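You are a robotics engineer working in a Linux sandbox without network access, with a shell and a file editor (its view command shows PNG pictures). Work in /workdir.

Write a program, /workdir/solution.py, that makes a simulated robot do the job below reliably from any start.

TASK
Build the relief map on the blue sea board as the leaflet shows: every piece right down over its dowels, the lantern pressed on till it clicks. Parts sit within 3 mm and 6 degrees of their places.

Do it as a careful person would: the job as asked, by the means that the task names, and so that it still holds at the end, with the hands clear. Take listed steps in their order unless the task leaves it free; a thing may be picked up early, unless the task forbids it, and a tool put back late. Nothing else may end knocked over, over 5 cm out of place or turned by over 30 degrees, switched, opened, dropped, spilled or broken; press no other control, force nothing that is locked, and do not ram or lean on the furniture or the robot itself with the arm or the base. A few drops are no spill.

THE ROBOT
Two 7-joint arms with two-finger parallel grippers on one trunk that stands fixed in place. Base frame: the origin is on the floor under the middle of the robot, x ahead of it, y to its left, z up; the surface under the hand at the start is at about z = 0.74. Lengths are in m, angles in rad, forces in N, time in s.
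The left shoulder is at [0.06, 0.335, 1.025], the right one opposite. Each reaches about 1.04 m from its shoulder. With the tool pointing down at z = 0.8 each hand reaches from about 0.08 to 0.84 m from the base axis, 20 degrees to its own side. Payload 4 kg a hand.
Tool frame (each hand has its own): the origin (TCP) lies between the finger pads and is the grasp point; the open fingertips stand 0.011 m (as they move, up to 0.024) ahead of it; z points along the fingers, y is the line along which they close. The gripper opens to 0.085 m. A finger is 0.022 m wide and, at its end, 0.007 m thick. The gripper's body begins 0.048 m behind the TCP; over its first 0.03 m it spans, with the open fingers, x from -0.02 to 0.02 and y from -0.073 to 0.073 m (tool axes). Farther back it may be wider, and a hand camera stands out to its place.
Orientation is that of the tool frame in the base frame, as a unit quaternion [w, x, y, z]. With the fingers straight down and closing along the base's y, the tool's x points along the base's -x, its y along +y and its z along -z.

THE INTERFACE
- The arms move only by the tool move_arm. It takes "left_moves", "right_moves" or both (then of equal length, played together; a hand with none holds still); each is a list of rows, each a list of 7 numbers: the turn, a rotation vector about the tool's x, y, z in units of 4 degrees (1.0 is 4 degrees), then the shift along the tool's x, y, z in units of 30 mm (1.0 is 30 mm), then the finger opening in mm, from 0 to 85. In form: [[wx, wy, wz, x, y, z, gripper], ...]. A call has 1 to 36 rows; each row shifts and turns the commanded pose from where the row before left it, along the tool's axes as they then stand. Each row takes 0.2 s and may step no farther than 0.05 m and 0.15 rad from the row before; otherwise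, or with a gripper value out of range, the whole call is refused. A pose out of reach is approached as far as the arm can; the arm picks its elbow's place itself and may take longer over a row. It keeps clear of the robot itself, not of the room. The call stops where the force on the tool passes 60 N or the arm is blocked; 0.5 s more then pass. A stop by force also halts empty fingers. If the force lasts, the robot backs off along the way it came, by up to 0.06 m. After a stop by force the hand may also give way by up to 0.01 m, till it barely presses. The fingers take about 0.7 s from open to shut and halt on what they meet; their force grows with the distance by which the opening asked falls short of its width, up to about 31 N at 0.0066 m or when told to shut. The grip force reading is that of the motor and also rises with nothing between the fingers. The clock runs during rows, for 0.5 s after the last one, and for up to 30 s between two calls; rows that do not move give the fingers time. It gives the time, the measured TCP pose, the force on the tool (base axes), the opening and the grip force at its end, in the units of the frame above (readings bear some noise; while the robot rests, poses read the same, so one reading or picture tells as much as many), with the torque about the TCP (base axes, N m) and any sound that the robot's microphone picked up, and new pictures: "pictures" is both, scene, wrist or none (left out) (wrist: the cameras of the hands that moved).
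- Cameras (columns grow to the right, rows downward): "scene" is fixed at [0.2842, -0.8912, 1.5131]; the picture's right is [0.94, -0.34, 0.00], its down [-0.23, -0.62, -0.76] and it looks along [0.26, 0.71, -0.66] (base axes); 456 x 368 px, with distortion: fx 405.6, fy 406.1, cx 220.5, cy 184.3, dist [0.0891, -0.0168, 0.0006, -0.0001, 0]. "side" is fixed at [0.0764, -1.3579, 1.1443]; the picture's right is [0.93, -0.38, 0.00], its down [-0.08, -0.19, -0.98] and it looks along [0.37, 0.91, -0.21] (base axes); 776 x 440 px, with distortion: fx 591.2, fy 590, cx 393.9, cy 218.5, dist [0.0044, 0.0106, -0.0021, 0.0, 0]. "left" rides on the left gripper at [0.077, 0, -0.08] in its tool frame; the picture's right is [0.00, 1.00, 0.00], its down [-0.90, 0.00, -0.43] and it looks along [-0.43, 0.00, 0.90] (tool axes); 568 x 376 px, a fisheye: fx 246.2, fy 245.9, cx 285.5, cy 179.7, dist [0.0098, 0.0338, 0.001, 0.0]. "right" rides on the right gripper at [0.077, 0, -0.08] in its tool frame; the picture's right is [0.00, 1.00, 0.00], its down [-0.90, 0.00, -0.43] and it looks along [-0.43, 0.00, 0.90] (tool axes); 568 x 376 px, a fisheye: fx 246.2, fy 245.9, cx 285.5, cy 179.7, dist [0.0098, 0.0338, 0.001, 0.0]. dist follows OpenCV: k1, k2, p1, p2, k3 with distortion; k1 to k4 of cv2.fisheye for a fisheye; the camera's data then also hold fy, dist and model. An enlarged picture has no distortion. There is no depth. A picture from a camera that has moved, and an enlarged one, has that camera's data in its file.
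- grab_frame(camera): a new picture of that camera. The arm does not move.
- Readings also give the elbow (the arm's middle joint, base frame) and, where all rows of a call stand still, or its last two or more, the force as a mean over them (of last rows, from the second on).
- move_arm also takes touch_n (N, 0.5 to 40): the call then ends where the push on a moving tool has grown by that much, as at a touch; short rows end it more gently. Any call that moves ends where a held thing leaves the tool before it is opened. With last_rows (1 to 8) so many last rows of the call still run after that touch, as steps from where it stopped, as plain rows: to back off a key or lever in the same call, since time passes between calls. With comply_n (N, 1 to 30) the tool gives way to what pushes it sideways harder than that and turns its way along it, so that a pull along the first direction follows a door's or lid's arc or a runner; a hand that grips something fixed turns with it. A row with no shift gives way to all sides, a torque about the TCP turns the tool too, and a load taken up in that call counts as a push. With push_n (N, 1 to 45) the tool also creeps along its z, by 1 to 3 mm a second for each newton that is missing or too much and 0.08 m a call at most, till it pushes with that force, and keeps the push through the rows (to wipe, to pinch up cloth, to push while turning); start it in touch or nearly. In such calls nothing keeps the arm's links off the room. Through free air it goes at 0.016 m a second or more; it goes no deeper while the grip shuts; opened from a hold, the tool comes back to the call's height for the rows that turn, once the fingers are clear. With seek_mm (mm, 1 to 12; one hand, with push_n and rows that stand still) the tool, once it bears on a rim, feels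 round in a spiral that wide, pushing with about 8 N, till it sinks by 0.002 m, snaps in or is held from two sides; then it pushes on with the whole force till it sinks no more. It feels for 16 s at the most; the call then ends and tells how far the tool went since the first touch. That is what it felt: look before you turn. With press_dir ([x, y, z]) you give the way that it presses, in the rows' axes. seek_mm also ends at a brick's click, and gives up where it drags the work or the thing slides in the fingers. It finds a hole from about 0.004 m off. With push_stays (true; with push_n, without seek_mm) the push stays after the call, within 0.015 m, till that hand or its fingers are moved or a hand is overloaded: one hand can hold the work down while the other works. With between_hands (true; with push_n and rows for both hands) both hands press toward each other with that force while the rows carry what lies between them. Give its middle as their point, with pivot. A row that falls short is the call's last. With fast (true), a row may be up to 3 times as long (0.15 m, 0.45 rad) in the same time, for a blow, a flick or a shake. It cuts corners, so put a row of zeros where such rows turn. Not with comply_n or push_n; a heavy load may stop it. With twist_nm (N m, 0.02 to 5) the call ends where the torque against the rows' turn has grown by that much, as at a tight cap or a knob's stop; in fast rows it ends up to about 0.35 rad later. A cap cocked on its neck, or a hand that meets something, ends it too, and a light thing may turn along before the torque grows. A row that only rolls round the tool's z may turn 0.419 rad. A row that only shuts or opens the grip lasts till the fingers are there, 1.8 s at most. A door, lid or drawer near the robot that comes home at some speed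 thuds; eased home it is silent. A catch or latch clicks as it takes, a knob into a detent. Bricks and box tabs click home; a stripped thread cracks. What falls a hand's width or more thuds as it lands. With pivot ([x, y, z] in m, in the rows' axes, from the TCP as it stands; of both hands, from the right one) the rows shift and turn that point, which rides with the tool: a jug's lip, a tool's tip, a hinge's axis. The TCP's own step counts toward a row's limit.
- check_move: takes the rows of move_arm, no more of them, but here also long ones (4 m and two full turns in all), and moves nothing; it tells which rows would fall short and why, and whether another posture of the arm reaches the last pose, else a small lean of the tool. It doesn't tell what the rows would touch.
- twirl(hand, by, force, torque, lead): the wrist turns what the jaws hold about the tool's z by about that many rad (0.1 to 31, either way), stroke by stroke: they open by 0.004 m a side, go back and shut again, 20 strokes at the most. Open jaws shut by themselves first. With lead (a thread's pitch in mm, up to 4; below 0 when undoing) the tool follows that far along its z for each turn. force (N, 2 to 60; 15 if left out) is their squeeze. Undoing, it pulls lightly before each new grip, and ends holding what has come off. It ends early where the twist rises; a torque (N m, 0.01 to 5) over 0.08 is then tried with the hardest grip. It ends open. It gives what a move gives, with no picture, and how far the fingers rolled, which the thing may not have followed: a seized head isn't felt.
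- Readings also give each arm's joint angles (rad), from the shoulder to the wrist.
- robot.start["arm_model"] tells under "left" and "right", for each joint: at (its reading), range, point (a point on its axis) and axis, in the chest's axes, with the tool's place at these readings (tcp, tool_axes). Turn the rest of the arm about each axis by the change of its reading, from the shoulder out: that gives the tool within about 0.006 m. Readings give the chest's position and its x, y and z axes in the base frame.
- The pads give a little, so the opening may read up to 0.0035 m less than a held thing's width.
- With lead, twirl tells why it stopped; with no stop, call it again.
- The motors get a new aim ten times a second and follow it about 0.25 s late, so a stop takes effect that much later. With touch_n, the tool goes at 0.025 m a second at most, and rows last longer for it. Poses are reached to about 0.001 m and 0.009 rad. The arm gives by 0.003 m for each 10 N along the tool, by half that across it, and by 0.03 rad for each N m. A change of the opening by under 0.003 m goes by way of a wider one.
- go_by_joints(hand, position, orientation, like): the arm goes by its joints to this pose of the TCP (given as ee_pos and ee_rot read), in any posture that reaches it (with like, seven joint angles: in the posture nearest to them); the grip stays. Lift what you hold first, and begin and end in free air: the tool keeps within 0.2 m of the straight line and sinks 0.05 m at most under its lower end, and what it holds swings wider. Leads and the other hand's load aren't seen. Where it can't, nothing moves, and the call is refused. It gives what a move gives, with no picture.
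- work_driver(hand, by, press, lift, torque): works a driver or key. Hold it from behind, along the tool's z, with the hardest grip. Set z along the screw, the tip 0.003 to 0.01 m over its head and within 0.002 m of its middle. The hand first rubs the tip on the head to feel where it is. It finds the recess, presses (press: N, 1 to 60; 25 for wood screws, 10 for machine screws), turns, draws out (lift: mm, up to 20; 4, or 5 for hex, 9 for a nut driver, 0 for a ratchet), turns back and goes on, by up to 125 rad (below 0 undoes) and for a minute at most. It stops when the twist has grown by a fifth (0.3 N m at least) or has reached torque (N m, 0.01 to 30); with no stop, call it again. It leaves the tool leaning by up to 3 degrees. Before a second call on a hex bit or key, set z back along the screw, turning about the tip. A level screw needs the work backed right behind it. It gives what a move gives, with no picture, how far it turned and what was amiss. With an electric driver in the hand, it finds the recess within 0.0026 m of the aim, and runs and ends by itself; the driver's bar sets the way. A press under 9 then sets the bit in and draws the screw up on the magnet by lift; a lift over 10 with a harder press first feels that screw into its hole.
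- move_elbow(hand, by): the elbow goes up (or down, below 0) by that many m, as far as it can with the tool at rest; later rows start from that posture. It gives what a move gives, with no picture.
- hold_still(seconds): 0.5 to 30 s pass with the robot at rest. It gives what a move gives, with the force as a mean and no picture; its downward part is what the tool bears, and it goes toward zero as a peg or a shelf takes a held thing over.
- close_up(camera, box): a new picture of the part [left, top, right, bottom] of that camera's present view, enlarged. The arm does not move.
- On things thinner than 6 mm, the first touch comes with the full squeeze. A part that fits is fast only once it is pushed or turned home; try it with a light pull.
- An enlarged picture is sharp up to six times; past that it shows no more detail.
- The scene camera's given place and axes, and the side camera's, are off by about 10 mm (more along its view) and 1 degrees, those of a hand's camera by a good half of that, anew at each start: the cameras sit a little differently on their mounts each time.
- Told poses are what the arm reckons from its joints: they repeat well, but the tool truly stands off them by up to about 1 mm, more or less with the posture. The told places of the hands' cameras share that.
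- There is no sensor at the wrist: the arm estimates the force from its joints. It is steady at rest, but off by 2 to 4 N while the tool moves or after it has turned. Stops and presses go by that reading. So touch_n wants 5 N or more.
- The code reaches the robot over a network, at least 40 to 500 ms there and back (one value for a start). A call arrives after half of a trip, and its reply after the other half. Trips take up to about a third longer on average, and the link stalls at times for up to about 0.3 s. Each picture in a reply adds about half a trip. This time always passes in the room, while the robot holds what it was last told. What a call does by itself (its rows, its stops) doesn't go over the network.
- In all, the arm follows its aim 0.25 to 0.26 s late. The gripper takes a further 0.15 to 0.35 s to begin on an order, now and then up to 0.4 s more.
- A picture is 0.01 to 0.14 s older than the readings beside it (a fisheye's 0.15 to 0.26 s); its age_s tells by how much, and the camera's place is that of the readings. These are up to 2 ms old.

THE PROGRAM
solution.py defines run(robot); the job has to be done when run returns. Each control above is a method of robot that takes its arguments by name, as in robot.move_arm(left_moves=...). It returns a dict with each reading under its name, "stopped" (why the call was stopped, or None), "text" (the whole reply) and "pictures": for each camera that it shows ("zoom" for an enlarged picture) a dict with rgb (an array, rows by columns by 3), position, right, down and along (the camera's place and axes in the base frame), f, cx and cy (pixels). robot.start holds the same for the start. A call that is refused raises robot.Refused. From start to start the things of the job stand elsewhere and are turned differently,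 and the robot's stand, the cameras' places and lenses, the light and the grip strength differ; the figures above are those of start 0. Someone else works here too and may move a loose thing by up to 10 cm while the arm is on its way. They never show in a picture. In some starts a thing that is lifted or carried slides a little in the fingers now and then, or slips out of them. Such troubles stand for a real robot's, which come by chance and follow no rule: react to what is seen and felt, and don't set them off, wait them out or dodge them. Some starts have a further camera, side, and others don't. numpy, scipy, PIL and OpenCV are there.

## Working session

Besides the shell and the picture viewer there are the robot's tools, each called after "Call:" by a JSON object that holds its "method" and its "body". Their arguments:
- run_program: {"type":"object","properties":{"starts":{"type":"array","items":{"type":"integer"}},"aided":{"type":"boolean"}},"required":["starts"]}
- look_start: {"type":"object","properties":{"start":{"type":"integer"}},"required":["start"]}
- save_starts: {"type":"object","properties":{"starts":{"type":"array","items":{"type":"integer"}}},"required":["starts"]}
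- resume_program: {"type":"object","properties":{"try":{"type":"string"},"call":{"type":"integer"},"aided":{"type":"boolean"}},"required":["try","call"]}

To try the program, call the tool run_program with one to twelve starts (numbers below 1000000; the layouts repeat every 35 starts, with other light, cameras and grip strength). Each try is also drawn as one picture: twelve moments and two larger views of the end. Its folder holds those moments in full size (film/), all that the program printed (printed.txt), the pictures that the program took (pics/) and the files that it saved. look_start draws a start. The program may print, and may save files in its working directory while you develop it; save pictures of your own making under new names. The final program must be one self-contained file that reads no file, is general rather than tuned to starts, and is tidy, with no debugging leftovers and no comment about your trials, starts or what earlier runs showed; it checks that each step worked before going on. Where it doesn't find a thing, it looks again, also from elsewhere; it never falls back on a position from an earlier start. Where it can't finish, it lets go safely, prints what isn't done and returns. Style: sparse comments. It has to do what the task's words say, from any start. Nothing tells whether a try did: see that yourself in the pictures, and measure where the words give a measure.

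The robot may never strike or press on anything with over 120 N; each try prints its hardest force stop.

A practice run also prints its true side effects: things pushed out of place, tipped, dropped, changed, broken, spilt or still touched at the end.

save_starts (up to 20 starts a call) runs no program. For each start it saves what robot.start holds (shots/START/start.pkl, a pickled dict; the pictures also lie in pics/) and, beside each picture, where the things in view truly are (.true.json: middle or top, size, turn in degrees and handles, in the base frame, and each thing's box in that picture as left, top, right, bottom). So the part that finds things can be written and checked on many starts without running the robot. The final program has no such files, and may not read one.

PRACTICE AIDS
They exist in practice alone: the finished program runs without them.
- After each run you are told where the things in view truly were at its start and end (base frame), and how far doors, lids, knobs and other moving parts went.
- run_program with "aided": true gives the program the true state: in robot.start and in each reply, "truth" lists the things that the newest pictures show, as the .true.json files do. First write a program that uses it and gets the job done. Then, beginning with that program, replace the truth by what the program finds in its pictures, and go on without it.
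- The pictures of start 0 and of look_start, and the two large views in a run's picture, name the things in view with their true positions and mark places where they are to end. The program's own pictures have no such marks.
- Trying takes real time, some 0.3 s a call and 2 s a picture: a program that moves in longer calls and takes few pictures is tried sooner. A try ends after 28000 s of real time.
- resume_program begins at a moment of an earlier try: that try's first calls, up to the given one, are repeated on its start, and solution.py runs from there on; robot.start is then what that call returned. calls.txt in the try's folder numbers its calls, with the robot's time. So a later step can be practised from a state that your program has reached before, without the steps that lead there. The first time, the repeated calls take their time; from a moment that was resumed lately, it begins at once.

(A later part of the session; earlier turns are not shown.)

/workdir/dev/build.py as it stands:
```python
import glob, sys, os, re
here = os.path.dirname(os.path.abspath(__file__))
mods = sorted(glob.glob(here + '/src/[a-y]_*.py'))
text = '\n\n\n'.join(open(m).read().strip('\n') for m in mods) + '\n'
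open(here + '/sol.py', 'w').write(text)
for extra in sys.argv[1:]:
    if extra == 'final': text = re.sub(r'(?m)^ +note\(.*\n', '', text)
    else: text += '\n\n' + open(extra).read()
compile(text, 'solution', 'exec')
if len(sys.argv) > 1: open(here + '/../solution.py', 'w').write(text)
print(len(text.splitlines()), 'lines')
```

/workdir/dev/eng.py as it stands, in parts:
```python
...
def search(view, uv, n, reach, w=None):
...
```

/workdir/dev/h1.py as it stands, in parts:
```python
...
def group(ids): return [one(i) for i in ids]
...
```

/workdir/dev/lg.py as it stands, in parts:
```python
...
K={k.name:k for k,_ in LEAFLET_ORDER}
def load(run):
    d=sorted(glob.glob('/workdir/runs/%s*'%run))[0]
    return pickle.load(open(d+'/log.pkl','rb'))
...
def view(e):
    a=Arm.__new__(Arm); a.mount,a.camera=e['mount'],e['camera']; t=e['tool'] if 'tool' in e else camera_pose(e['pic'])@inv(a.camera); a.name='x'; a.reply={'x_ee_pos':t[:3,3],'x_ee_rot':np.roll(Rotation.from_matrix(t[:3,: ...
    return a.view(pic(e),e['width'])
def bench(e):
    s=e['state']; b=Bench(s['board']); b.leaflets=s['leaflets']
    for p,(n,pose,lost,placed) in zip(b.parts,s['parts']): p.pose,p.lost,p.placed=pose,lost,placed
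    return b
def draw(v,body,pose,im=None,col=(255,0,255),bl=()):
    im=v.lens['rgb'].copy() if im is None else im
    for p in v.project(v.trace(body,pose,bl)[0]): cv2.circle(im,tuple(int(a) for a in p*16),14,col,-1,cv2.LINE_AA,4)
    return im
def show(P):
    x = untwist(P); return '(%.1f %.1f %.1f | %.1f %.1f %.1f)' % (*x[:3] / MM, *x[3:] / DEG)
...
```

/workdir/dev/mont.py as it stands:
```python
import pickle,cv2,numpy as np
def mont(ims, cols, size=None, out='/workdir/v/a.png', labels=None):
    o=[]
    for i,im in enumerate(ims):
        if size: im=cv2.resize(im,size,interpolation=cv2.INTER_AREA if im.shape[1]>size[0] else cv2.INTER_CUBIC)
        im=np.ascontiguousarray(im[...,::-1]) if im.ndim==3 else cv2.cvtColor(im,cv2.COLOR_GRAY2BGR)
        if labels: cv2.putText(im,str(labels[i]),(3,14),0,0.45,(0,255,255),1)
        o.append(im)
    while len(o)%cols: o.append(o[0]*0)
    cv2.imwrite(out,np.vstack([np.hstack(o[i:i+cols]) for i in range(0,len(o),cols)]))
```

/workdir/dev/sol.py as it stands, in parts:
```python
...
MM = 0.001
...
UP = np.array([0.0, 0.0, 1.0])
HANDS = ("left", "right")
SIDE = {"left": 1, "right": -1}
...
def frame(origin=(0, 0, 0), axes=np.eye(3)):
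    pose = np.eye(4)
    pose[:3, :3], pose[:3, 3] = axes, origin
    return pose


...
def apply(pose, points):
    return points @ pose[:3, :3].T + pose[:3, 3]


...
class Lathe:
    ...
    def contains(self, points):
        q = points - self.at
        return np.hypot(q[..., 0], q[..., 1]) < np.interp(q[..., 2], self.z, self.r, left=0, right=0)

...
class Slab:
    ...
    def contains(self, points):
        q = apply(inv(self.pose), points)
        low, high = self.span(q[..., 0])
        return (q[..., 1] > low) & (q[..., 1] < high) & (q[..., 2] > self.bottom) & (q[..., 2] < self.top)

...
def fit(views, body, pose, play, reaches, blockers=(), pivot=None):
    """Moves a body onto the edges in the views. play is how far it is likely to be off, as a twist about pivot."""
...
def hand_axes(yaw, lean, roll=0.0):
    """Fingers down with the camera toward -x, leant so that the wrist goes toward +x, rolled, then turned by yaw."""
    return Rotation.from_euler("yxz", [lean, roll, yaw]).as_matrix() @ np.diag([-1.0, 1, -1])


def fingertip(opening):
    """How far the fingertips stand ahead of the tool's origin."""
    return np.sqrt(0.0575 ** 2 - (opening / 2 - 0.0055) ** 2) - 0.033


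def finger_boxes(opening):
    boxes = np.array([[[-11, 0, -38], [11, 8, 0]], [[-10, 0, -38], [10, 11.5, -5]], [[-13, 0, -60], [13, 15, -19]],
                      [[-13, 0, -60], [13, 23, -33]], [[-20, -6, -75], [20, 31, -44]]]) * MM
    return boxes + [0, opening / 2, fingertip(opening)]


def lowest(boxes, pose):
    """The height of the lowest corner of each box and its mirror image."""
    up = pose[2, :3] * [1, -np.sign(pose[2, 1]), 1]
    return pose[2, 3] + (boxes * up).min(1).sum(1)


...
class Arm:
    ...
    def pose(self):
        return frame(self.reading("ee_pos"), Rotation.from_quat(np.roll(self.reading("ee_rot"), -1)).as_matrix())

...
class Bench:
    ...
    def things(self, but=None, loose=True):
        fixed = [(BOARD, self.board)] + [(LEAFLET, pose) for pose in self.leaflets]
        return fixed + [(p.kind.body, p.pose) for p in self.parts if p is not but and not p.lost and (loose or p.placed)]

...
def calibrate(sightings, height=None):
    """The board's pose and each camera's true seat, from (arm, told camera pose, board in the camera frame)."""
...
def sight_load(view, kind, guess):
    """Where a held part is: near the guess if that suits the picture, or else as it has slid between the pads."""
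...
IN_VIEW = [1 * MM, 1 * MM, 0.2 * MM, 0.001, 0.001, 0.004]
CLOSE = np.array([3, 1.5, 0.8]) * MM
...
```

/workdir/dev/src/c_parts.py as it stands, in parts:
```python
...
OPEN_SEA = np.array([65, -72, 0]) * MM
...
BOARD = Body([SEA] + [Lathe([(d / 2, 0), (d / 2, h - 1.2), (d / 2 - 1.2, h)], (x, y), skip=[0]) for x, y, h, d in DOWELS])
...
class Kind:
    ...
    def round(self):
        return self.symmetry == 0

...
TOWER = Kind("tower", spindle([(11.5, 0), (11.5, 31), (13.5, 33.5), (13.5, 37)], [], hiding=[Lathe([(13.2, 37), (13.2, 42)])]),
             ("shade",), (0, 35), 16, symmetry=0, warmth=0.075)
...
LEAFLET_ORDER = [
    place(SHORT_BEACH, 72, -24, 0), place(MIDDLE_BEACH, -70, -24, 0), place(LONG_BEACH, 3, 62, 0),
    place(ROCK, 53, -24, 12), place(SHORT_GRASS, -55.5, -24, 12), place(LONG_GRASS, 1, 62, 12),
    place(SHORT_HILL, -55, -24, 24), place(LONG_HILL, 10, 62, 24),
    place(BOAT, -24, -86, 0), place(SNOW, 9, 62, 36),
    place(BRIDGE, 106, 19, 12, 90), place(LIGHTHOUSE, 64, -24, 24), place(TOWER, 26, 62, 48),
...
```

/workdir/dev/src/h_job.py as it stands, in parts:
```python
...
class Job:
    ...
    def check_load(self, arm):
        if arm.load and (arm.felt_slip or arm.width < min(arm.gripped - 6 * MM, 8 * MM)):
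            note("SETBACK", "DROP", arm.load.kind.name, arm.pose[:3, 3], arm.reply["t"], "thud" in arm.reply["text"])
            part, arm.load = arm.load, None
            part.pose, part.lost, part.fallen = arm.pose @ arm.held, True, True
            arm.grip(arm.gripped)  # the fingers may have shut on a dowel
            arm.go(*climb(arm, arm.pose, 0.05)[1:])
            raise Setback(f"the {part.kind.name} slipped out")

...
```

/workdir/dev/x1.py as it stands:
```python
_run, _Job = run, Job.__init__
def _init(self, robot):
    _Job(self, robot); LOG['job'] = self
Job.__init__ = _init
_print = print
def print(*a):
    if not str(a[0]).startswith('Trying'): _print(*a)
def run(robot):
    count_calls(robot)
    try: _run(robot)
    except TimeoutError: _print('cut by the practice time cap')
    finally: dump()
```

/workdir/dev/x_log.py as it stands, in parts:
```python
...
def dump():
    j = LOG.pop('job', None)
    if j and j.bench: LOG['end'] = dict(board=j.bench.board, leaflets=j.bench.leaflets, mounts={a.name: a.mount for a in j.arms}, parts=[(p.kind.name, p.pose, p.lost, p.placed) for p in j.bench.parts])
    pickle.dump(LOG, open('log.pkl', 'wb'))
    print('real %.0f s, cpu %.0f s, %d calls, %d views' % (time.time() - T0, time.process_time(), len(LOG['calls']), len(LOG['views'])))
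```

```bash
cd /workdir/dev; export OMP_NUM_THREADS=1; sed -i 's/arm.grip(arm.gripped)  # the fingers/arm.grip(arm.gripped + 4 * MM)  # the fingers/' src/h_job.py; python build.py; cat > cal2.py <<'EOF'
from lg import *
out=pickle.load(open('sight019.pkl','rb'))
for d,S in out.items():
    b,mo,miss=calibrate(S); b2,mo2,miss2=calibrate(S,0.76); b3,_,miss3=calibrate(S[:4],0.76)
    print(d.split('/')[3], 'free %s %.2f | fixed %s %.2f | left only %.2f'%(b[:3,3]/MM,miss,b2[:3,3]/MM,miss2,miss3))
# the probe pose on every board seen
for d in sorted(glob.glob('/workdir/runs/018_start*'))[:12]:
    L=pickle.load(open(d+'/log.pkl','rb')); B=L['end']['board']
    spot=apply(B,OPEN_SEA)
    for name in HANDS:
        a=Arm.__new__(Arm); a.side=SIDE[name]; a.shoulder=np.array([0.06,0.335*a.side,1.025])
        tools=[frame(spot + fingertip(0) * UP, hand_axes(yaw, 0)) for yaw in np.arange(16) * np.pi / 8]
        print(name,(spot*1000).round(), 'slack %.3f'%max(map(a.slack,tools)), 'tip %.1f'%(lowest(finger_boxes(0),tools[0])[0]/MM), end=' ; ')
    print()
EOF
python cal2.py
```

```text
2164 lines
019_start36 free [618.15 168.93 757.39] 0.58 | fixed [617.81 168.7  760.  ] 0.70 | left only 0.55
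019_start38 free [667.72  19.77 760.81] 0.53 | fixed [667.83  19.78 760.  ] 0.54 | left only 0.40
019_start39 free [618.02  69.48 757.98] 0.59 | fixed [617.75  69.46 760.  ] 0.64 | left only 0.53
019_start41 free [617.52 169.83 759.08] 0.56 | fixed [617.4  169.76 760.  ] 0.58 | left only 0.59
019_start43 free [616.03 119.75 758.81] 1.25 | fixed [615.97 119.73 760.  ] 1.25 | left only 0.96
019_start45 free [616.78 170.7  759.11] 0.66 | fixed [616.65 170.64 760.  ] 0.67 | left only 0.61
019_start47 free [617.33  70.51 760.01] 0.42 | fixed [617.33  70.51 760.  ] 0.42 | left only 0.49
019_start50 free [666.35  18.93 759.75] 0.77 | fixed [666.32  18.93 760.  ] 0.77 | left only 0.82
019_start52 free [616.98  19.56 760.29] 0.77 | fixed [617.01  19.56 760.  ] 0.77 | left only 0.58
019_start55 free [616.4   69.75 759.52] 0.51 | fixed [616.33  69.75 760.  ] 0.51 | left only 0.55
019_start57 free [666.36 118.97 757.21] 0.82 | fixed [665.98 118.73 760.  ] 0.91 | left only 0.54
019_start84 free [665.83 -30.33 759.85] 0.81 | fixed [665.81 -30.33 760.  ] 0.81 | left only 0.65
left [594. -95. 760.] slack 0.035 tip 759.6 ; right [594. -95. 760.] slack 0.100 tip 759.6 ; 
left [595.  55. 760.] slack 0.106 tip 759.5 ; right [595.  55. 760.] slack 0.059 tip 759.5 ; 
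left [546. 105. 758.] slack 0.084 tip 757.6 ; right [546. 105. 758.] slack 0.065 tip 757.6 ; 
left [595. -96. 756.] slack 0.034 tip 756.1 ; right [595. -96. 756.] slack 0.100 tip 756.1 ; 
left [544. -45. 758.] slack 0.104 tip 757.8 ; right [544. -45. 758.] slack 0.093 tip 757.8 ; 
left [545.   5. 759.] slack 0.100 tip 759.4 ; right [545.   5. 759.] slack 0.102 tip 759.4 ; 
left [544. -95. 760.] slack 0.073 tip 760.3 ; right [544. -95. 760.] slack 0.086 tip 760.3 ; 
left [545. -95. 759.] slack 0.072 tip 759.2 ; right [545. -95. 759.] slack 0.086 tip 759.2 ; 
left [545.   5. 758.] slack 0.100 tip 758.4 ; right [545.   5. 758.] slack 0.102 tip 758.4 ; 
left [545. -46. 759.] slack 0.104 tip 758.8 ; right [545. -46. 759.] slack 0.094 tip 758.8 ; 
left [595.  55. 759.] slack 0.106 tip 759.0 ; right [595.  55. 759.] slack 0.059 tip 759.0 ; 
left [545.  55. 760.] slack 0.092 tip 759.8 ; right [545.  55. 760.] slack 0.098 tip 759.8 ; 
```

```bash
cd /workdir/dev; python build.py x_log.py x1.py; python lint.py | grep -v shadow
```

```text
2218 lines
once: []
long: [(1648, 171), (1797, 161), (1833, 154), (1848, 141), (1950, 146), (1972, 190), (2001, 172), (2178, 297), (2182, 209), (2202, 201), (2204, 136)]
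```

Call:
{"method": "run_program", "body": {"starts": [43,61,37,40,42,44]}}

```text
start 43: the program ran to its end; ended at 632 s after 258 calls; force stops 0; side effects: none; picture: runs/021_start43/film.png
truly, at the start (base frame, m): long beach layer middle [0.622, 0.327, 0.746], turned -177.0 degrees; middle beach layer middle [0.555, 0.6, 0.746], turned 74.0 degrees; short beach layer middle [0.426, -0.245, 0.746], turned -83.0 degrees; long grass layer middle [0.65, 0.407, 0.746], turned -178.0 degrees; short grass layer middle [0.734, -0.344, 0.746], turned -128.0 degrees; rock layer middle [0.384, -0.083, 0.746], turned 58.0 degrees; long hill layer middle [0.871, 0.495, 0.746], turned -52.0 degrees; short hill layer middle [0.857, -0.225, 0.746], turned -166.0 degrees; snow layer middle [0.338, 0.392, 0.746], turned 50.0 degrees; model tree middle [0.544, -0.118, 0.762], turned 82.0 degrees; model tree middle [0.738, -0.184, 0.762], turned -39.0 degrees; model tree middle [0.611, -0.232, 0.762], turned 93.0 degrees; model tree middle [0.422, 0.003, 0.762], turned -75.0 degrees; castle tower middle [0.453, 0.122, 0.761], turned 51.0 degrees; model lighthouse middle [0.691, -0.106, 0.768], turned 79.0 degrees; model bridge middle [0.8, -0.089, 0.751], turned -173.0 degrees
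truly, at the end (base frame, m): long beach layer middle [0.679, 0.117, 0.766], turned -90.0 degrees; middle beach layer middle [0.593, 0.19, 0.766], turned -90.0 degrees; short beach layer middle [0.594, 0.047, 0.766], turned -90.0 degrees; long grass layer middle [0.679, 0.119, 0.778], turned -90.0 degrees; short grass layer middle [0.592, 0.176, 0.778], turned -90.0 degrees; rock layer middle [0.593, 0.067, 0.778], turned -90.0 degrees; long hill layer middle [0.679, 0.11, 0.79], turned -90.0 degrees; short hill layer middle [0.593, 0.175, 0.79], turned -90.0 degrees; snow layer middle [0.679, 0.11, 0.802], turned -90.0 degrees; model tree middle [0.679, 0.181, 0.806], turned 113.0 degrees; model tree middle [0.593, 0.16, 0.818], turned -9.0 degrees; model tree middle [0.594, 0.234, 0.794], turned 63.0 degrees; model tree middle [0.679, 0.219, 0.794], turned -43.0 degrees; castle tower middle [0.679, 0.094, 0.829], turned 52.0 degrees; model lighthouse middle [0.594, 0.056, 0.812], turned 93.0 degrees; model bridge middle [0.636, 0.014, 0.783], turned -180.0 degrees
[159] trouble the grip missed the snow
The relief map is built.
real 957 s, cpu 51 s, 174 calls, 81 views

start 61: the program ran to its end; ended at 824 s after 280 calls; force stops 0; side effects: none; picture: runs/021_start61/film.png
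truly, at the start (base frame, m): long beach layer middle [0.667, 0.171, 0.746], turned 179.0 degrees; middle beach layer middle [0.45, 0.126, 0.746], turned 47.0 degrees; short beach layer middle [0.538, -0.258, 0.746], turned -175.0 degrees; long grass layer middle [0.894, 0.377, 0.746], turned -70.0 degrees; short grass layer middle [0.439, -0.348, 0.746], turned -9.0 degrees; rock layer middle [0.692, -0.309, 0.746], turned -99.0 degrees; long hill layer middle [0.654, 0.471, 0.746], turned -1.0 degrees; short hill layer middle [0.76, -0.244, 0.746], turned 3.0 degrees; snow layer middle [0.662, 0.301, 0.746], turned -55.0 degrees; model tree middle [0.807, -0.482, 0.762], turned 47.0 degrees; model tree middle [0.744, -0.392, 0.762], turned 11.0 degrees; model tree middle [0.677, -0.547, 0.762], turned -122.0 degrees; model tree middle [0.463, -0.44, 0.762], turned -9.0 degrees; castle tower middle [0.618, -0.603, 0.761], turned -23.0 degrees; model lighthouse middle [0.726, -0.506, 0.768], turned 24.0 degrees; model bridge middle [0.893, -0.443, 0.751], turned -45.0 degrees
truly, at the end (base frame, m): long beach layer middle [0.729, -0.033, 0.766], turned -90.0 degrees; middle beach layer middle [0.643, 0.039, 0.766], turned -90.0 degrees; short beach layer middle [0.643, -0.102, 0.766], turned -90.0 degrees; long grass layer middle [0.729, -0.031, 0.778], turned -90.0 degrees; short grass layer middle [0.643, 0.026, 0.778], turned -90.0 degrees; rock layer middle [0.643, -0.084, 0.778], turned -90.0 degrees; long hill layer middle [0.728, -0.041, 0.79], turned -90.0 degrees; short hill layer middle [0.643, 0.024, 0.79], turned -90.0 degrees; snow layer middle [0.729, -0.039, 0.802], turned -90.0 degrees; model tree middle [0.643, 0.01, 0.818], turned 84.0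 degrees; model tree middle [0.729, 0.032, 0.806], turned 47.0 degrees; model tree middle [0.729, 0.07, 0.794], turned -70.0 degrees; model tree middle [0.642, 0.084, 0.794], turned 23.0 degrees; castle tower middle [0.729, -0.056, 0.829], turned 7.0 degrees; model lighthouse middle [0.643, -0.094, 0.812], turned 65.0 degrees; model bridge middle [0.686, -0.137, 0.783], turned 0.0 degrees
[81] trouble there is no way to take the rock
[209] trouble the tower is not where it was
The relief map is built.
real 1223 s, cpu 75 s, 194 calls, 84 views

start 37: the program ran to its end; ended at 685 s after 265 calls; force stops 0; side effects: none; picture: runs/021_start37/film.png
truly, at the start (base frame, m): long beach layer middle [0.44, 0.31, 0.746], turned -70.0 degrees; middle beach layer middle [0.648, 0.386, 0.746], turned 2.0 degrees; short beach layer middle [0.614, -0.199, 0.746], turned 179.0 degrees; long grass layer middle [0.663, 0.511, 0.746], turned 170.0 degrees; short grass layer middle [0.437, -0.039, 0.746], turned -127.0 degrees; rock layer middle [0.625, -0.374, 0.746], turned -91.0 degrees; long hill layer middle [0.923, 0.38, 0.746], turned -130.0 degrees; short hill layer middle [0.706, -0.365, 0.746], turned 127.0 degrees; snow layer middle [0.657, 0.221, 0.746], turned -15.0 degrees; model tree middle [0.455, -0.3, 0.762], turned 82.0 degrees; model tree middle [0.515, -0.357, 0.762], turned -43.0 degrees; model tree middle [0.517, -0.219, 0.762], turned -176.0 degrees; model tree middle [0.684, -0.46, 0.762], turned 35.0 degrees; castle tower middle [0.71, -0.243, 0.761], turned 140.0 degrees; model lighthouse middle [0.836, -0.456, 0.768], turned -50.0 degrees; model bridge middle [0.803, -0.311, 0.751], turned -71.0 degrees
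truly, at the end (base frame, m): long beach layer middle [0.729, 0.017, 0.766], turned -90.0 degrees; middle beach layer middle [0.644, 0.09, 0.766], turned -90.0 degrees; short beach layer middle [0.643, -0.053, 0.766], turned -90.0 degrees; long grass layer middle [0.729, 0.019, 0.778], turned -90.0 degrees; short grass layer middle [0.643, 0.075, 0.778], turned -90.0 degrees; rock layer middle [0.643, -0.033, 0.778], turned -90.0 degrees; long hill layer middle [0.729, 0.01, 0.79], turned -90.0 degrees; short hill layer middle [0.643, 0.074, 0.79], turned -90.0 degrees; snow layer middle [0.73, 0.01, 0.802], turned -90.0 degrees; model tree middle [0.729, 0.082, 0.806], turned 94.0 degrees; model tree middle [0.644, 0.061, 0.818], turned 10.0 degrees; model tree middle [0.729, 0.119, 0.794], turned -151.0 degrees; model tree middle [0.643, 0.134, 0.794], turned 84.0 degrees; castle tower middle [0.729, -0.007, 0.829], turned 154.0 degrees; model lighthouse middle [0.643, -0.044, 0.812], turned -20.0 degrees; model bridge middle [0.686, -0.087, 0.783], turned 0.0 degrees
The relief map is built.
real 1029 s, cpu 52 s, 184 calls, 79 views

start 40: the program ran to its end; ended at 918 s after 363 calls; force stops 0; side effects: none; picture: runs/021_start40/film.png
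truly, at the start (base frame, m): long beach layer middle [0.597, 0.328, 0.746], turned -1.0 degrees; middle beach layer middle [0.768, 0.595, 0.746], turned -4.0 degrees; short beach layer middle [0.529, -0.083, 0.746], turned -175.0 degrees; long grass layer middle [0.857, 0.433, 0.746], turned 180.0 degrees; short grass layer middle [0.67, -0.138, 0.746], turned 124.0 degrees; rock layer middle [0.786, -0.292, 0.746], turned 67.0 degrees; long hill layer middle [0.684, 0.493, 0.746], turned -160.0 degrees; short hill layer middle [0.624, -0.318, 0.746], turned -148.0 degrees; snow layer middle [0.466, 0.45, 0.746], turned 96.0 degrees; model tree middle [0.597, -0.251, 0.762], turned 86.0 degrees; model tree middle [0.653, -0.221, 0.762], turned -50.0 degrees; model tree middle [0.367, -0.261, 0.762], turned -154.0 degrees; model tree middle [0.592, -0.146, 0.762], turned -18.0 degrees; castle tower middle [0.421, -0.059, 0.761], turned -152.0 degrees; model lighthouse middle [0.671, -0.421, 0.768], turned 171.0 degrees; model bridge middle [0.858, -0.13, 0.751], turned 160.0 degrees
truly, at the end (base frame, m): long beach layer middle [0.729, 0.118, 0.766], turned -90.0 degrees; middle beach layer middle [0.643, 0.19, 0.766], turned -90.0 degrees; short beach layer middle [0.643, 0.048, 0.766], turned -90.0 degrees; long grass layer middle [0.729, 0.12, 0.778], turned -90.0 degrees; short grass layer middle [0.643, 0.175, 0.778], turned -90.0 degrees; rock layer middle [0.643, 0.066, 0.778], turned -90.0 degrees; long hill layer middle [0.729, 0.109, 0.79], turned -90.0 degrees; short hill layer middle [0.643, 0.175, 0.79], turned -90.0 degrees; snow layer middle [0.729, 0.111, 0.802], turned -90.0 degrees; model tree middle [0.643, 0.234, 0.794], turned -91.0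 degrees; model tree middle [0.643, 0.161, 0.818], turned 3.0 degrees; model tree middle [0.729, 0.22, 0.794], turned -102.0 degrees; model tree middle [0.729, 0.181, 0.806], turned -29.0 degrees; castle tower middle [0.729, 0.094, 0.829], turned -94.0 degrees; model lighthouse middle [0.643, 0.056, 0.812], turned -146.0 degrees; model bridge middle [0.686, 0.014, 0.783], turned 180.0 degrees
[50] trouble the grip missed the short beach
[234] trouble the tower does not go down
The relief map is built.
real 1402 s, cpu 91 s, 247 calls, 113 views

start 42: the program ran to its end; ended at 737 s after 281 calls; force stops 0; side effects: none; picture: runs/021_start42/film.png
truly, at the start (base frame, m): long beach layer middle [0.506, 0.18, 0.746], turned 5.0 degrees; middle beach layer middle [0.424, 0.349, 0.746], turned 43.0 degrees; short beach layer middle [0.398, -0.111, 0.746], turned 92.0 degrees; long grass layer middle [0.677, 0.266, 0.746], turned 1.0 degrees; short grass layer middle [0.726, -0.315, 0.746], turned -112.0 degrees; rock layer middle [0.544, -0.274, 0.746], turned 138.0 degrees; long hill layer middle [0.745, 0.414, 0.746], turned 101.0 degrees; short hill layer middle [0.592, -0.575, 0.746], turned -15.0 degrees; snow layer middle [0.618, 0.355, 0.746], turned 153.0 degrees; model tree middle [0.567, -0.348, 0.762], turned 171.0 degrees; model tree middle [0.876, -0.321, 0.762], turned -76.0 degrees; model tree middle [0.661, -0.402, 0.762], turned -146.0 degrees; model tree middle [0.735, -0.423, 0.762], turned -166.0 degrees; castle tower middle [0.797, -0.299, 0.761], turned 26.0 degrees; model lighthouse middle [0.334, -0.414, 0.768], turned -83.0 degrees; model bridge middle [0.655, -0.311, 0.751], turned 80.0 degrees
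truly, at the end (base frame, m): long beach layer middle [0.679, -0.032, 0.766], turned -90.0 degrees; middle beach layer middle [0.593, 0.04, 0.766], turned -90.0 degrees; short beach layer middle [0.593, -0.102, 0.766], turned -90.0 degrees; long grass layer middle [0.679, -0.03, 0.778], turned -90.0 degrees; short grass layer middle [0.592, 0.026, 0.778], turned -90.0 degrees; rock layer middle [0.593, -0.084, 0.778], turned -90.0 degrees; long hill layer middle [0.679, -0.041, 0.79], turned -90.0 degrees; short hill layer middle [0.593, 0.025, 0.79], turned -90.0 degrees; snow layer middle [0.68, -0.039, 0.802], turned -90.0 degrees; model tree middle [0.679, 0.032, 0.806], turned -160.0 degrees; model tree middle [0.593, 0.01, 0.818], turned -32.0 degrees; model tree middle [0.593, 0.084, 0.794], turned -100.0 degrees; model tree middle [0.68, 0.07, 0.794], turned -121.0 degrees; castle tower middle [0.679, -0.056, 0.829], turned 41.0 degrees; model lighthouse middle [0.593, -0.094, 0.812], turned -42.0 degrees; model bridge middle [0.636, -0.136, 0.783], turned -179.0 degrees
The relief map is built.
real 1112 s, cpu 87 s, 180 calls, 99 views

start 44: the program ran to its end; ended at 710 s after 253 calls; force stops 0; side effects: none; picture: runs/021_start44/film.png
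truly, at the start (base frame, m): long beach layer middle [0.618, 0.218, 0.746], turned -178.0 degrees; middle beach layer middle [0.59, 0.484, 0.746], turned 69.0 degrees; short beach layer middle [0.537, -0.288, 0.746], turned -169.0 degrees; long grass layer middle [0.581, 0.351, 0.746], turned -1.0 degrees; short grass layer middle [0.661, -0.407, 0.746], turned -7.0 degrees; rock layer middle [0.837, -0.248, 0.746], turned 115.0 degrees; long hill layer middle [0.847, 0.483, 0.746], turned 136.0 degrees; short hill layer middle [0.732, -0.513, 0.746], turned 86.0 degrees; snow layer middle [0.374, 0.085, 0.746], turned 16.0 degrees; model tree middle [0.692, -0.292, 0.762], turned -62.0 degrees; model tree middle [0.899, -0.235, 0.762], turned 157.0 degrees; model tree middle [0.389, -0.437, 0.762], turned 63.0 degrees; model tree middle [0.766, -0.4, 0.762], turned -147.0 degrees; castle tower middle [0.337, -0.124, 0.761], turned 93.0 degrees; model lighthouse middle [0.765, -0.173, 0.768], turned 67.0 degrees; model bridge middle [0.662, -0.21, 0.751], turned -165.0 degrees
truly, at the end (base frame, m): long beach layer middle [0.679, 0.018, 0.766], turned -90.0 degrees; middle beach layer middle [0.593, 0.09, 0.766], turned -90.0 degrees; short beach layer middle [0.593, -0.052, 0.766], turned -90.0 degrees; long grass layer middle [0.679, 0.02, 0.778], turned -90.0 degrees; short grass layer middle [0.593, 0.075, 0.778], turned -90.0 degrees; rock layer middle [0.593, -0.034, 0.778], turned -90.0 degrees; long hill layer middle [0.679, 0.009, 0.79], turned -90.0 degrees; short hill layer middle [0.593, 0.075, 0.79], turned -90.0 degrees; snow layer middle [0.679, 0.01, 0.802], turned -90.0 degrees; model tree middle [0.679, 0.082, 0.806], turned -33.0 degrees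; model tree middle [0.593, 0.06, 0.818], turned 98.0 degrees; model tree middle [0.593, 0.134, 0.794], turned 62.0 degrees; model tree middle [0.679, 0.12, 0.794], turned -102.0 degrees; castle tower middle [0.679, -0.006, 0.829], turned 122.0 degrees; model lighthouse middle [0.593, -0.044, 0.812], turned 83.0 degrees; model bridge middle [0.635, -0.087, 0.783], turned -180.0 degrees
The relief map is built.
real 1045 s, cpu 59 s, 173 calls, 78 views
```

```bash
cd /workdir/runs; for d in 021_start*; do echo $d $(grep "felt" $d/notes.txt | awk '{printf "felt %.1f seen %.1f push %.1f",$3,$4,$5}') $(grep calibration $d/notes.txt | awk '{printf "%.2f ",$4}'); done; echo; grep -B4 "grip missed" 021_start43/notes.txt 021_start40/notes.txt | cut -c13-170; echo; grep -B26 "does not go down" 021_start40/notes.txt | cut -c1-135 | grep -v " board "; grep -A14 "does not go down" 021_start40/notes.txt | cut -c1-135
```

```text
021_start37 felt 759.9 seen 759.2 push 6.8 0.40 0.40 0.36
021_start40 felt 760.6 seen 760.9 push 7.1 0.48 0.48 0.75
021_start42 felt 759.8 seen 759.2 push 7.2 0.48 0.48 0.67
021_start43 felt 759.5 seen 757.5 push 7.1 0.95 0.97 1.04
021_start44 felt 760.0 seen 759.0 push 7.5 0.86 0.87 0.93
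021_start61 felt 759.3 seen 759.8 push 6.8 0.87 0.88 1.17

notes.txt-[153] == snow
notes.txt-[153] plan 0.1 direct
notes.txt-[155] take left lean 10 roll 0 moved (-1.9 0.4 0.8 | -0.0 0.0 0.3)
notes.txt-[157] width 0.0 of 33.3 (-0.8 0.4 -0.1 | 0.2 -0.0 -0.0) [-0.5  1.3  0.5] True
notes.txt:[159] trouble the grip missed the snow

notes.txt-[43] == short beach
notes.txt-[43] plan 0.1 direct
notes.txt-[46] take left lean 10 roll 0 moved (-1.2 0.3 -0.1 | 0.0 0.0 0.1)
notes.txt-[48] width 0.0 of 53.6 (0.5 -0.2 0.2 | 0.1 0.1 0.3) [-0.2  0.2  0. ] True
notes.txt:[50] trouble the grip missed the short beach

[207] == tower
[207] plan 0.2 direct
[210] take left lean 10 roll 0 moved (-0.9 -0.3 0.0 | -0.0 -0.0 0.0)
[212] width 26.4 of 27.0 (0.3 0.1 -0.2 | -0.1 -0.3 -0.3) [ 0.2 -1.3  1.2] True
[214]   hold 0.85 46 (-0.2 -0.2 0.0 | -0.0 -0.0 -0.0)
[215]   off (-1.0 1.5 15.3 | -0.1 -0.2 -0.0) down stopped in row 13  (2.3 -1.4 9.7 | -0.5 -0.6 -0.0) [-0.8  0.   0.6]
[217]   hold 0.96 45 (-2.5 1.9 0.1 | 1.3 2.1 -0.0)
[218]   off (0.2 0.5 12.5 | 0.8 1.5 -0.0) down stopped in row 18  (0.2 -0.4 9.7 | 0.2 -0.0 0.0) [ 0.8 -0.3  1. ]
[220]   hold 0.87 46 (-1.3 0.9 0.3 | 1.5 1.8 -0.3)
[221]   off (-2.0 0.8 13.0 | 1.6 1.8 -0.0) down stopped in row 21  (1.4 -0.3 9.3 | -0.2 -0.3 0.0) [-1.5  0.9  0.3]
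[223]   hold 0.84 44 (-1.5 1.1 1.0 | 2.3 3.2 -0.5)
[224]   off (-1.1 0.4 13.7 | 2.1 3.5 -0.1) down stopped in row 32  (0.2 0.1 10.3 | 0.1 -0.6 -0.1) [ 0.5 -0.7  0.2]
[226]   hold 0.90 39 (-1.4 1.0 -0.1 | 1.9 3.1 -0.2)
[227]   off (-1.9 0.4 12.8 | 1.9 3.2 -0.1) down stopped in row 28  (1.2 -1.7 9.9 | -0.2 -0.3 -0.1) [ 0.3 -0.8  2.1]
[229]   hold 0.89 38 (-1.1 0.7 -0.4 | 1.4 1.5 -0.5)
[230]   off (-0.8 -1.2 12.7 | 1.2 1.2 -0.0) down stopped in row 20  (3.3 0.8 9.2 | -0.3 -0.1 -0.0) [-1.9  0.6  0. ]
[232]   hold 0.61 41 (-0.1 -0.2 -0.0 | 0.0 0.0 -0.0)
[233]   off (3.5 0.4 11.8 | -0.4 -0.1 -0.0) down stopped in row 11  (-0.8 -0.9 9.6 | 0.1 -0.0 -0.1) [-0.7 -0.1  2.1]
[234] trouble the tower does not go down
[234] trouble the tower does not go down
[234] lay down [0.5  0.37 0.74] lean 24 roll 2 tilt 0
[236]   hold 0.91 32 (-1.6 1.2 6.4 | 1.8 3.7 0.1)
[236] lay down [0.5  0.37 0.74] lean 28 roll 1 tilt 0
[238] put down [0.5  0.36 0.78] (2.7 1.0 -5.4 | 0.0 -0.1 -0.1)
[246] examine tower [0.5  0.36 0.76] 0.88 100 [0.5  0.36 0.76] tilt 1
[246] plan 0.3 direct
[248] take left lean 10 roll 0 moved (-0.9 -0.9 -0.1 | 0.0 -0.0 -0.0)
[250] width 26.7 of 27.0 (-0.5 0.1 -0.2 | -0.1 -0.1 0.1) [0.  0.4 0.2] True
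[252]   hold 0.81 47 (0.3 1.0 -0.0 | 0.0 -0.0 0.0)
[252]   board 0.94 48 (-0.3 1.4 -0.0 | -0.0 0.0 -0.0)
[253]   off (-0.3 0.6 14.7 | -0.3 0.0 0.0) down stopped in row 11  (1.0 0.3 9.7 | 0.3 -0.2 -0.5) [ 0.4 -0.6 -0.1]
[255]   hold 0.80 46 (-0.5 -1.5 -0.1 | -0.0 0.0 0.0)
[255]   board 0.96 48 (0.4 1.3 -0.1 | 0.0 0.0 -0.0)
[256]   off (-1.7 -1.0 13.2 | -0.1 0.2 0.0) down stopped in row 9 ( (1.4 0.6 10.0 | 0.6 -0.5 -0.0) [-0.5 -1.7  0.3]
```

```bash
cd /workdir/dev; export OMP_NUM_THREADS=1; cat > tw.py <<'EOF'
from lg import *
for run,name,ns in (('021_start43','snow',(155,166)),('021_start40','short beach',(46,58))):
    L=load(run); i=[k.name for k,_ in LEAFLET_ORDER].index(name)
    for e in L['views']:
        if ns[0]<=e['n']<=ns[1] and e['state']: print(run,e['n'],name,show(e['state']['parts'][i][1]))
L=load('021_start40'); es=[e for e in L['views'] if 213<=e['n']<=275 and e['load']=='tower']
ims=[]
for e in es[:15]:
    v=view(e); b=bench(e); im=draw(v,TOWER.body,e['tool']@e['held'])
    im=draw(v,BOARD,b.board,im,(0,255,255),b.things()[1:]+[(TOWER.body,e['tool']@e['held'])])
    ims.append(im)
mont(ims,5,(340,340),labels=[e['n'] for e in es[:15]])
EOF
python tw.py; sed -n '/^\[256\]/,/== tree/p' ../runs/021_start40/notes.txt | cut -c1-135 | head -16; grep "  board" ../runs/021_start40/notes.txt | sed -n 13,19p
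```

```text
021_start43 155 snow (338.9 393.2 739.9 | 0.0 0.0 49.3)
021_start43 161 snow (337.4 392.1 740.7 | 0.0 0.0 49.7)
021_start43 163 snow (291.4 340.7 740.0 | -0.0 0.0 49.4)
021_start40 46 short beach (528.1 -83.3 742.0 | -0.0 0.1 -175.6)
021_start40 52 short beach (529.4 -83.5 742.0 | 0.0 0.1 -175.5)
021_start40 55 short beach (623.3 -66.8 741.5 | 0.0 -0.0 -177.0)
[256]   off (-1.7 -1.0 13.2 | -0.1 0.2 0.0) down stopped in row 9 ( (1.4 0.6 10.0 | 0.6 -0.5 -0.0) [-0.5 -1.7  0.3]
[258]   hold 0.93 46 (-0.9 -2.4 0.3 | -4.2 1.5 -0.3)
[258]   board 0.93 46 (-0.4 1.2 -0.0 | -0.0 0.0 -0.0)
[259]   off (1.3 -3.2 13.3 | -3.9 1.1 0.0) down stopped in row 30  (0.1 2.1 8.9 | 0.3 0.1 0.0) [-0.1 -0.2  0.3]
[261]   hold 0.91 44 (-0.5 -2.2 1.2 | -4.6 1.1 0.1)
[261]   board 1.00 51 (0.4 0.9 -0.4 | -0.0 0.1 0.0)
[262]   off (-1.2 -0.1 13.8 | -4.3 1.1 0.0) down  (-1.3 0.1 1.4 | -0.2 0.2 0.1) [-1.7 -0.4  3.9]
[265]   set tower 0.88 48 (-0.6 0.3 2.0 | 1.0 -0.5 0.0) board 0.95 63 (0.2 0.4 -0.1 | 0.0 0.1 0.0)
[265] == tree
[214]   board 0.97 39 (1.4 1.7 0.0 | 0.0 0.0 0.0)
[217]   board 0.68 41 (0.8 1.2 0.0 | 0.0 0.0 -0.6)
[220]   board 0.95 41 (1.3 1.5 0.0 | 0.0 0.0 0.0)
[223]   board 0.95 39 (1.1 1.2 0.0 | 0.0 0.0 -0.0)
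[226]   board 1.00 35 (0.4 0.5 -0.0 | 0.0 0.0 0.0)
[229]   board 1.00 34 (0.2 0.4 0.0 | 0.0 0.0 0.0)
[232]   board 1.00 33 (0.0 0.3 0.0 | 0.0 0.0 -0.0)
```

View /workdir/v/a.png

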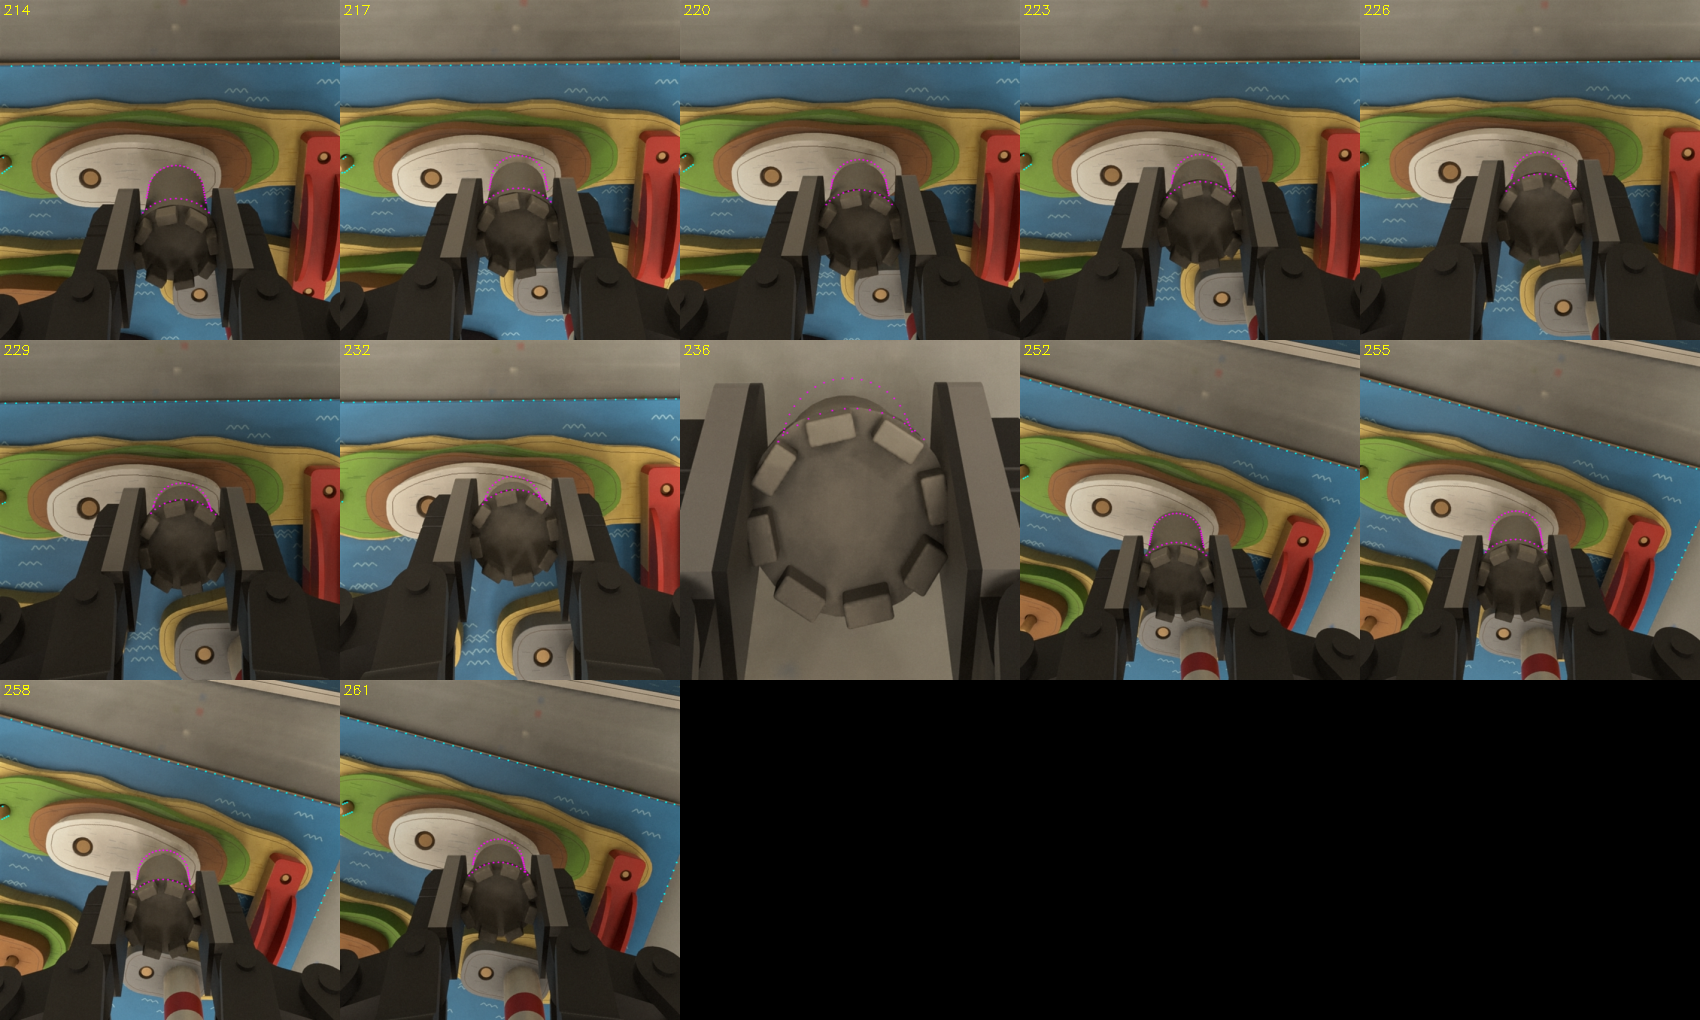

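```bash
cd /workdir/dev; cat > ins.py <<'EOF'
import glob,re,collections,sys
import numpy as np
S=collections.defaultdict(list); rows=[]
for f in sorted(sum((glob.glob('/workdir/runs/%s_start*/notes.txt'%r) for r in sys.argv[1:]),[])):
    kind=None;cur=None
    for l in open(f):
        m=re.match(r'\[(\d+)\] == (.*)',l)
        if m: kind=m.group(2)
        m=re.search(r'take (\w+) lean (-?\d+)',l)
        if m: cur=dict(run=f.split('/')[3],kind=kind,arm=m.group(1),lean=int(m.group(2)),n=0,board=None,hold=None,down=[]); rows.append(cur)
        m=re.search(r'  board ([\d.]+) (\d+) \((\S+) (\S+) (\S+)',l)
        if m and cur and cur['n']==0: cur['board']=tuple(map(float,m.groups()))
        m=re.search(r'  hold ([\d.]+) (\d+) \((\S+) (\S+) (\S+)',l)
        if m and cur and cur['n']==0: cur['hold']=tuple(map(float,m.groups()))
        if '  off ' in l: cur['n']+=1; cur['down'].append(re.findall(r'\((\S+) (\S+) (\S+) \|',l)[-1])
rows=[r for r in rows if r['n']]
for r in rows: S[r['kind']].append(r['n'])
for k,v in S.items(): print(k,len(v),dict(sorted(collections.Counter(v).items())))
for r in rows:
    if r['n']>1 and r['kind'] in('tree','tower','lighthouse','lantern'): print(r['run'],r['kind'],r['arm'],r['lean'],'n',r['n'],'board',r['board'],'hold',r['hold'],r['down'][0])
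EOF
python ins.py 013 014 015 016 018 020 021
```

```text
short beach 53 {1: 53}
middle beach 52 {1: 52}
long beach 50 {1: 49, 2: 1}
rock 48 {1: 47, 2: 1}
short grass 46 {1: 46}
long grass 46 {1: 45, 2: 1}
short hill 42 {1: 41, 2: 1}
long hill 42 {1: 40, 2: 2}
boat 42 {1: 40, 2: 2}
snow 41 {1: 41}
bridge 38 {1: 36, 2: 2}
lighthouse 39 {1: 39}
tower 39 {1: 32, 2: 4, 3: 1, 4: 1, 7: 1}
tree 153 {1: 142, 2: 8, 3: 1, 5: 1, 6: 1}
lantern 35 {1: 35}
013_start10 tower left 0 n 3 board None hold (0.77, 56.0, -0.8, 0.2, 0.0) ('-0.4', '-1.1', '9.7')
013_start18 tree right 30 n 5 board None hold (0.9, 29.0, 0.8, -0.4, -0.0) ('0.3', '0.3', '3.7')
013_start24 tower right 20 n 2 board None hold (0.86, 37.0, 0.4, -0.9, 0.3) ('1.6', '-0.7', '10.2')
013_start24 tree left 10 n 2 board None hold (0.73, 30.0, -0.1, -1.3, -0.0) ('0.3', '-0.8', '3.5')
013_start5 tower left 10 n 2 board None hold (0.78, 45.0, -0.1, -0.5, -0.0) ('0.9', '-0.1', '10.9')
016_start17 tree left 0 n 2 board (0.96, 46.0, -0.3, -0.3, 0.1) hold (0.95, 37.0, -0.4, 1.7, -2.5) ('0.1', '-0.4', '8.0')
016_start22 tower left 10 n 2 board (0.98, 52.0, -0.1, 0.3, 0.0) hold (0.82, 45.0, 0.5, -0.0, 0.0) ('-1.2', '-1.0', '10.0')
018_start49 tree left 10 n 2 board (0.8, 35.0, 0.2, -0.2, -0.1) hold (0.94, 31.0, -0.3, -0.9, -0.6) ('-1.2', '-1.0', '9.2')
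018_start61 tower right 10 n 2 board (0.89, 53.0, 0.9, 0.9, 0.1) hold (0.83, 52.0, 0.3, 0.3, -0.0) ('1.4', '-0.6', '9.6')
018_start61 tree right -15 n 6 board (0.77, 22.0, 0.5, -0.9, -0.1) hold (0.89, 44.0, 0.2, 0.3, -0.0) ('1.1', '-0.6', '9.7')
018_start63 tree left 0 n 2 board (0.95, 43.0, 0.5, 0.0, 0.1) hold (0.97, 37.0, -0.2, -0.2, 0.0) ('0.1', '-0.5', '9.1')
018_start65 tree right 0 n 2 board (0.92, 26.0, -0.1, -0.0, 0.2) hold (0.68, 37.0, -0.6, 0.2, -0.0) ('0.9', '-0.8', '9.6')
018_start66 tree right 20 n 2 board (0.98, 42.0, -0.1, 0.1, 0.1) hold (1.0, 24.0, -0.0, -0.2, 0.1) ('-0.0', '0.2', '7.9')
020_start43 tree left 20 n 2 board (0.0, 0.0, 0.0, 0.0, 0.0) hold (1.0, 21.0, -0.2, -0.1, 0.1) ('0.1', '0.2', '10.1')
021_start37 tree left 20 n 2 board (0.89, 18.0, 0.4, -0.0, -0.0) hold (0.87, 23.0, 0.6, -0.3, 3.8) ('-1.0', '-0.9', '14.2')
021_start40 tower left 10 n 7 board (0.97, 39.0, 1.4, 1.7, 0.0) hold (0.85, 46.0, -0.2, -0.2, 0.0) ('2.3', '-1.4', '9.7')
021_start40 tower left 10 n 4 board (0.94, 48.0, -0.3, 1.4, -0.0) hold (0.81, 47.0, 0.3, 1.0, -0.0) ('1.0', '0.3', '9.7')
021_start61 tree right -15 n 3 board (0.76, 21.0, 1.3, 0.0, -0.1) hold (0.83, 46.0, 0.5, 0.1, -0.1) ('0.5', '-0.1', '9.7')
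```

```bash
cd /workdir/dev; export OMP_NUM_THREADS=1 OPENBLAS_NUM_THREADS=1; cat > ins2.py <<'EOF'
from lg import *
import re
res=[]
for d in sorted(sum((glob.glob('/workdir/runs/%s_start*'%r) for r in ('016','018','020','021')),[])):
    try: L=pickle.load(open(d+'/log.pkl','rb'))
    except Exception: continue
    lines=open(d+'/notes.txt').read().splitlines()
    offs={int(re.match(r'\[(\d+)\]',l).group(1)):l for l in lines if '  off ' in l}
    prev=-9
    for e in L['views']:
        if e['load'] not in ('tower','tree') or e['n']+1 not in offs: continue
        first=e['n']-prev>4; prev=e['n']
        if not first: continue
        ok=float(re.findall(r'\((\S+) (\S+) (\S+) \|',offs[e['n']+1])[-1][2])<5.5
        v=view(e); b=bench(e); kind=K[e['load']]; guess=e['tool']@e['held']
        spot=min((s for k,s in LEAFLET_ORDER if k is kind),key=lambda s:norm((b.board@s)[:2,3]-guess[:2,3]))
        hold=sight_load(v,kind,guess); load=(kind.body,hold.pose)
        placed=[p for p in b.parts if p.placed]
        bl=[(p.kind.body,p.pose) for p in placed]+[load]
        A=fit([v],BOARD,b.board,IN_VIEW,CLOSE,bl); g0=(b.board@spot)[:3,3]; ga=(A.pose@spot)[:3,3]
        under=next(p for p in placed if p.kind.flat and p.kind.body.contains(apply(inv(p.pose),g0[None]-2*MM*UP))[0])
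        U=fit([v],under.kind.body,under.pose,IN_VIEW,CLOSE,[(p.kind.body,p.pose) for p in placed if p is not under]+[load,(BOARD,b.board)])
        gu=apply(U.pose@inv(under.pose),g0)
        res.append((d[-11:],e['load'],e['arm'],ok,(ga-g0)[:2]/MM,(gu-g0)[:2]/MM,(hold.pose-guess)[:2,3]/MM,A.count,U.share,U.count))
pickle.dump(res,open('ins2.pkl','wb'))
for ok in (True,False):
    R=[r for r in res if r[3]==ok]; dd=[norm(r[4]-r[5]) for r in R]
    print(ok,len(R),'|board-under| pct',np.percentile(dd,[25,50,75,90,100]),'|board corr|',np.percentile([norm(r[4]) for r in R],[50,90]),'|under corr|',np.percentile([norm(r[5]) for r in R],[50,90]),'|hold corr|',np.percentile([norm(r[6]) for r in R],[50,90]),'under share',np.percentile([r[8] for r in R],[5,50]),'count',np.percentile([r[9] for r in R],[5,50]))
for r in res:
    if not r[3]: print(*r[:3],'board',r[4],'under',r[5],'hold',r[6],r[7],'%.2f'%r[8],r[9])
EOF
python ins2.py
```

```text
True 120 |board-under| pct [0.31 0.54 0.72 0.95 1.6 ] |board corr| [0.54 1.26] |under corr| [0.73 1.33] |hold corr| [0.48 1.  ] under share [0.82 0.95] count [17. 50.]
False 13 |board-under| pct [0.52 1.18 1.53 2.61 3.27] |board corr| [0.46 1.4 ] |under corr| [0.76 1.63] |hold corr| [0.48 0.85] under share [0.87 0.96] count [40.6 56. ]
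016_start17 tree left board [-0.36  0.28] under [0.12 0.13] hold [0.56 0.37] 47 0.96 55
016_start22 tower left board [0.33 0.06] under [-0.28  0.16] hold [-0.    0.48] 52 0.96 55
018_start49 tree left board [-0.19 -0.19] under [-0.77  0.19] hold [ 0.42 -0.79] 35 0.96 47
018_start61 tower right board [ 0.94 -0.89] under [-0.15 -0.44] hold [0.03 0.39] 53 0.94 88
018_start61 tree right board [-0.85 -0.52] under [ 2.4  -0.15] hold [-0.03  0.37] 22 0.90 93
018_start63 tree left board [ 0.25 -0.64] under [-0.09 -0.34] hold [ 0.   -0.27] 43 0.89 56
018_start65 tree right board [-0.01  0.1 ] under [-0.36  0.49] hold [-0.49 -0.4 ] 26 0.89 64
018_start66 tree right board [ 0.21 -0.03] under [ 0.22 -0.53] hold [ 0.07 -0.21] 42 1.00 31
020_start43 tree left board [0. 0.] under [-0.63  1.2 ] hold [-0.18  0.08] 0 1.00 49
021_start37 tree left board [-0.03 -0.36] under [0.34 0.77] hold [ 0.67 -0.13] 18 0.88 49
021_start40 tower left board [ 1.74 -1.43] under [0.13 0.95] hold [-0.08 -0.22] 39 0.96 90
021_start40 tower left board [1.41 0.25] under [-0.05  0.76] hold [1.   0.28] 48 0.97 94
021_start61 tree right board [ 0.01 -1.28] under [ 1.48 -0.84] hold [0.34 0.34] 21 0.85 101
```

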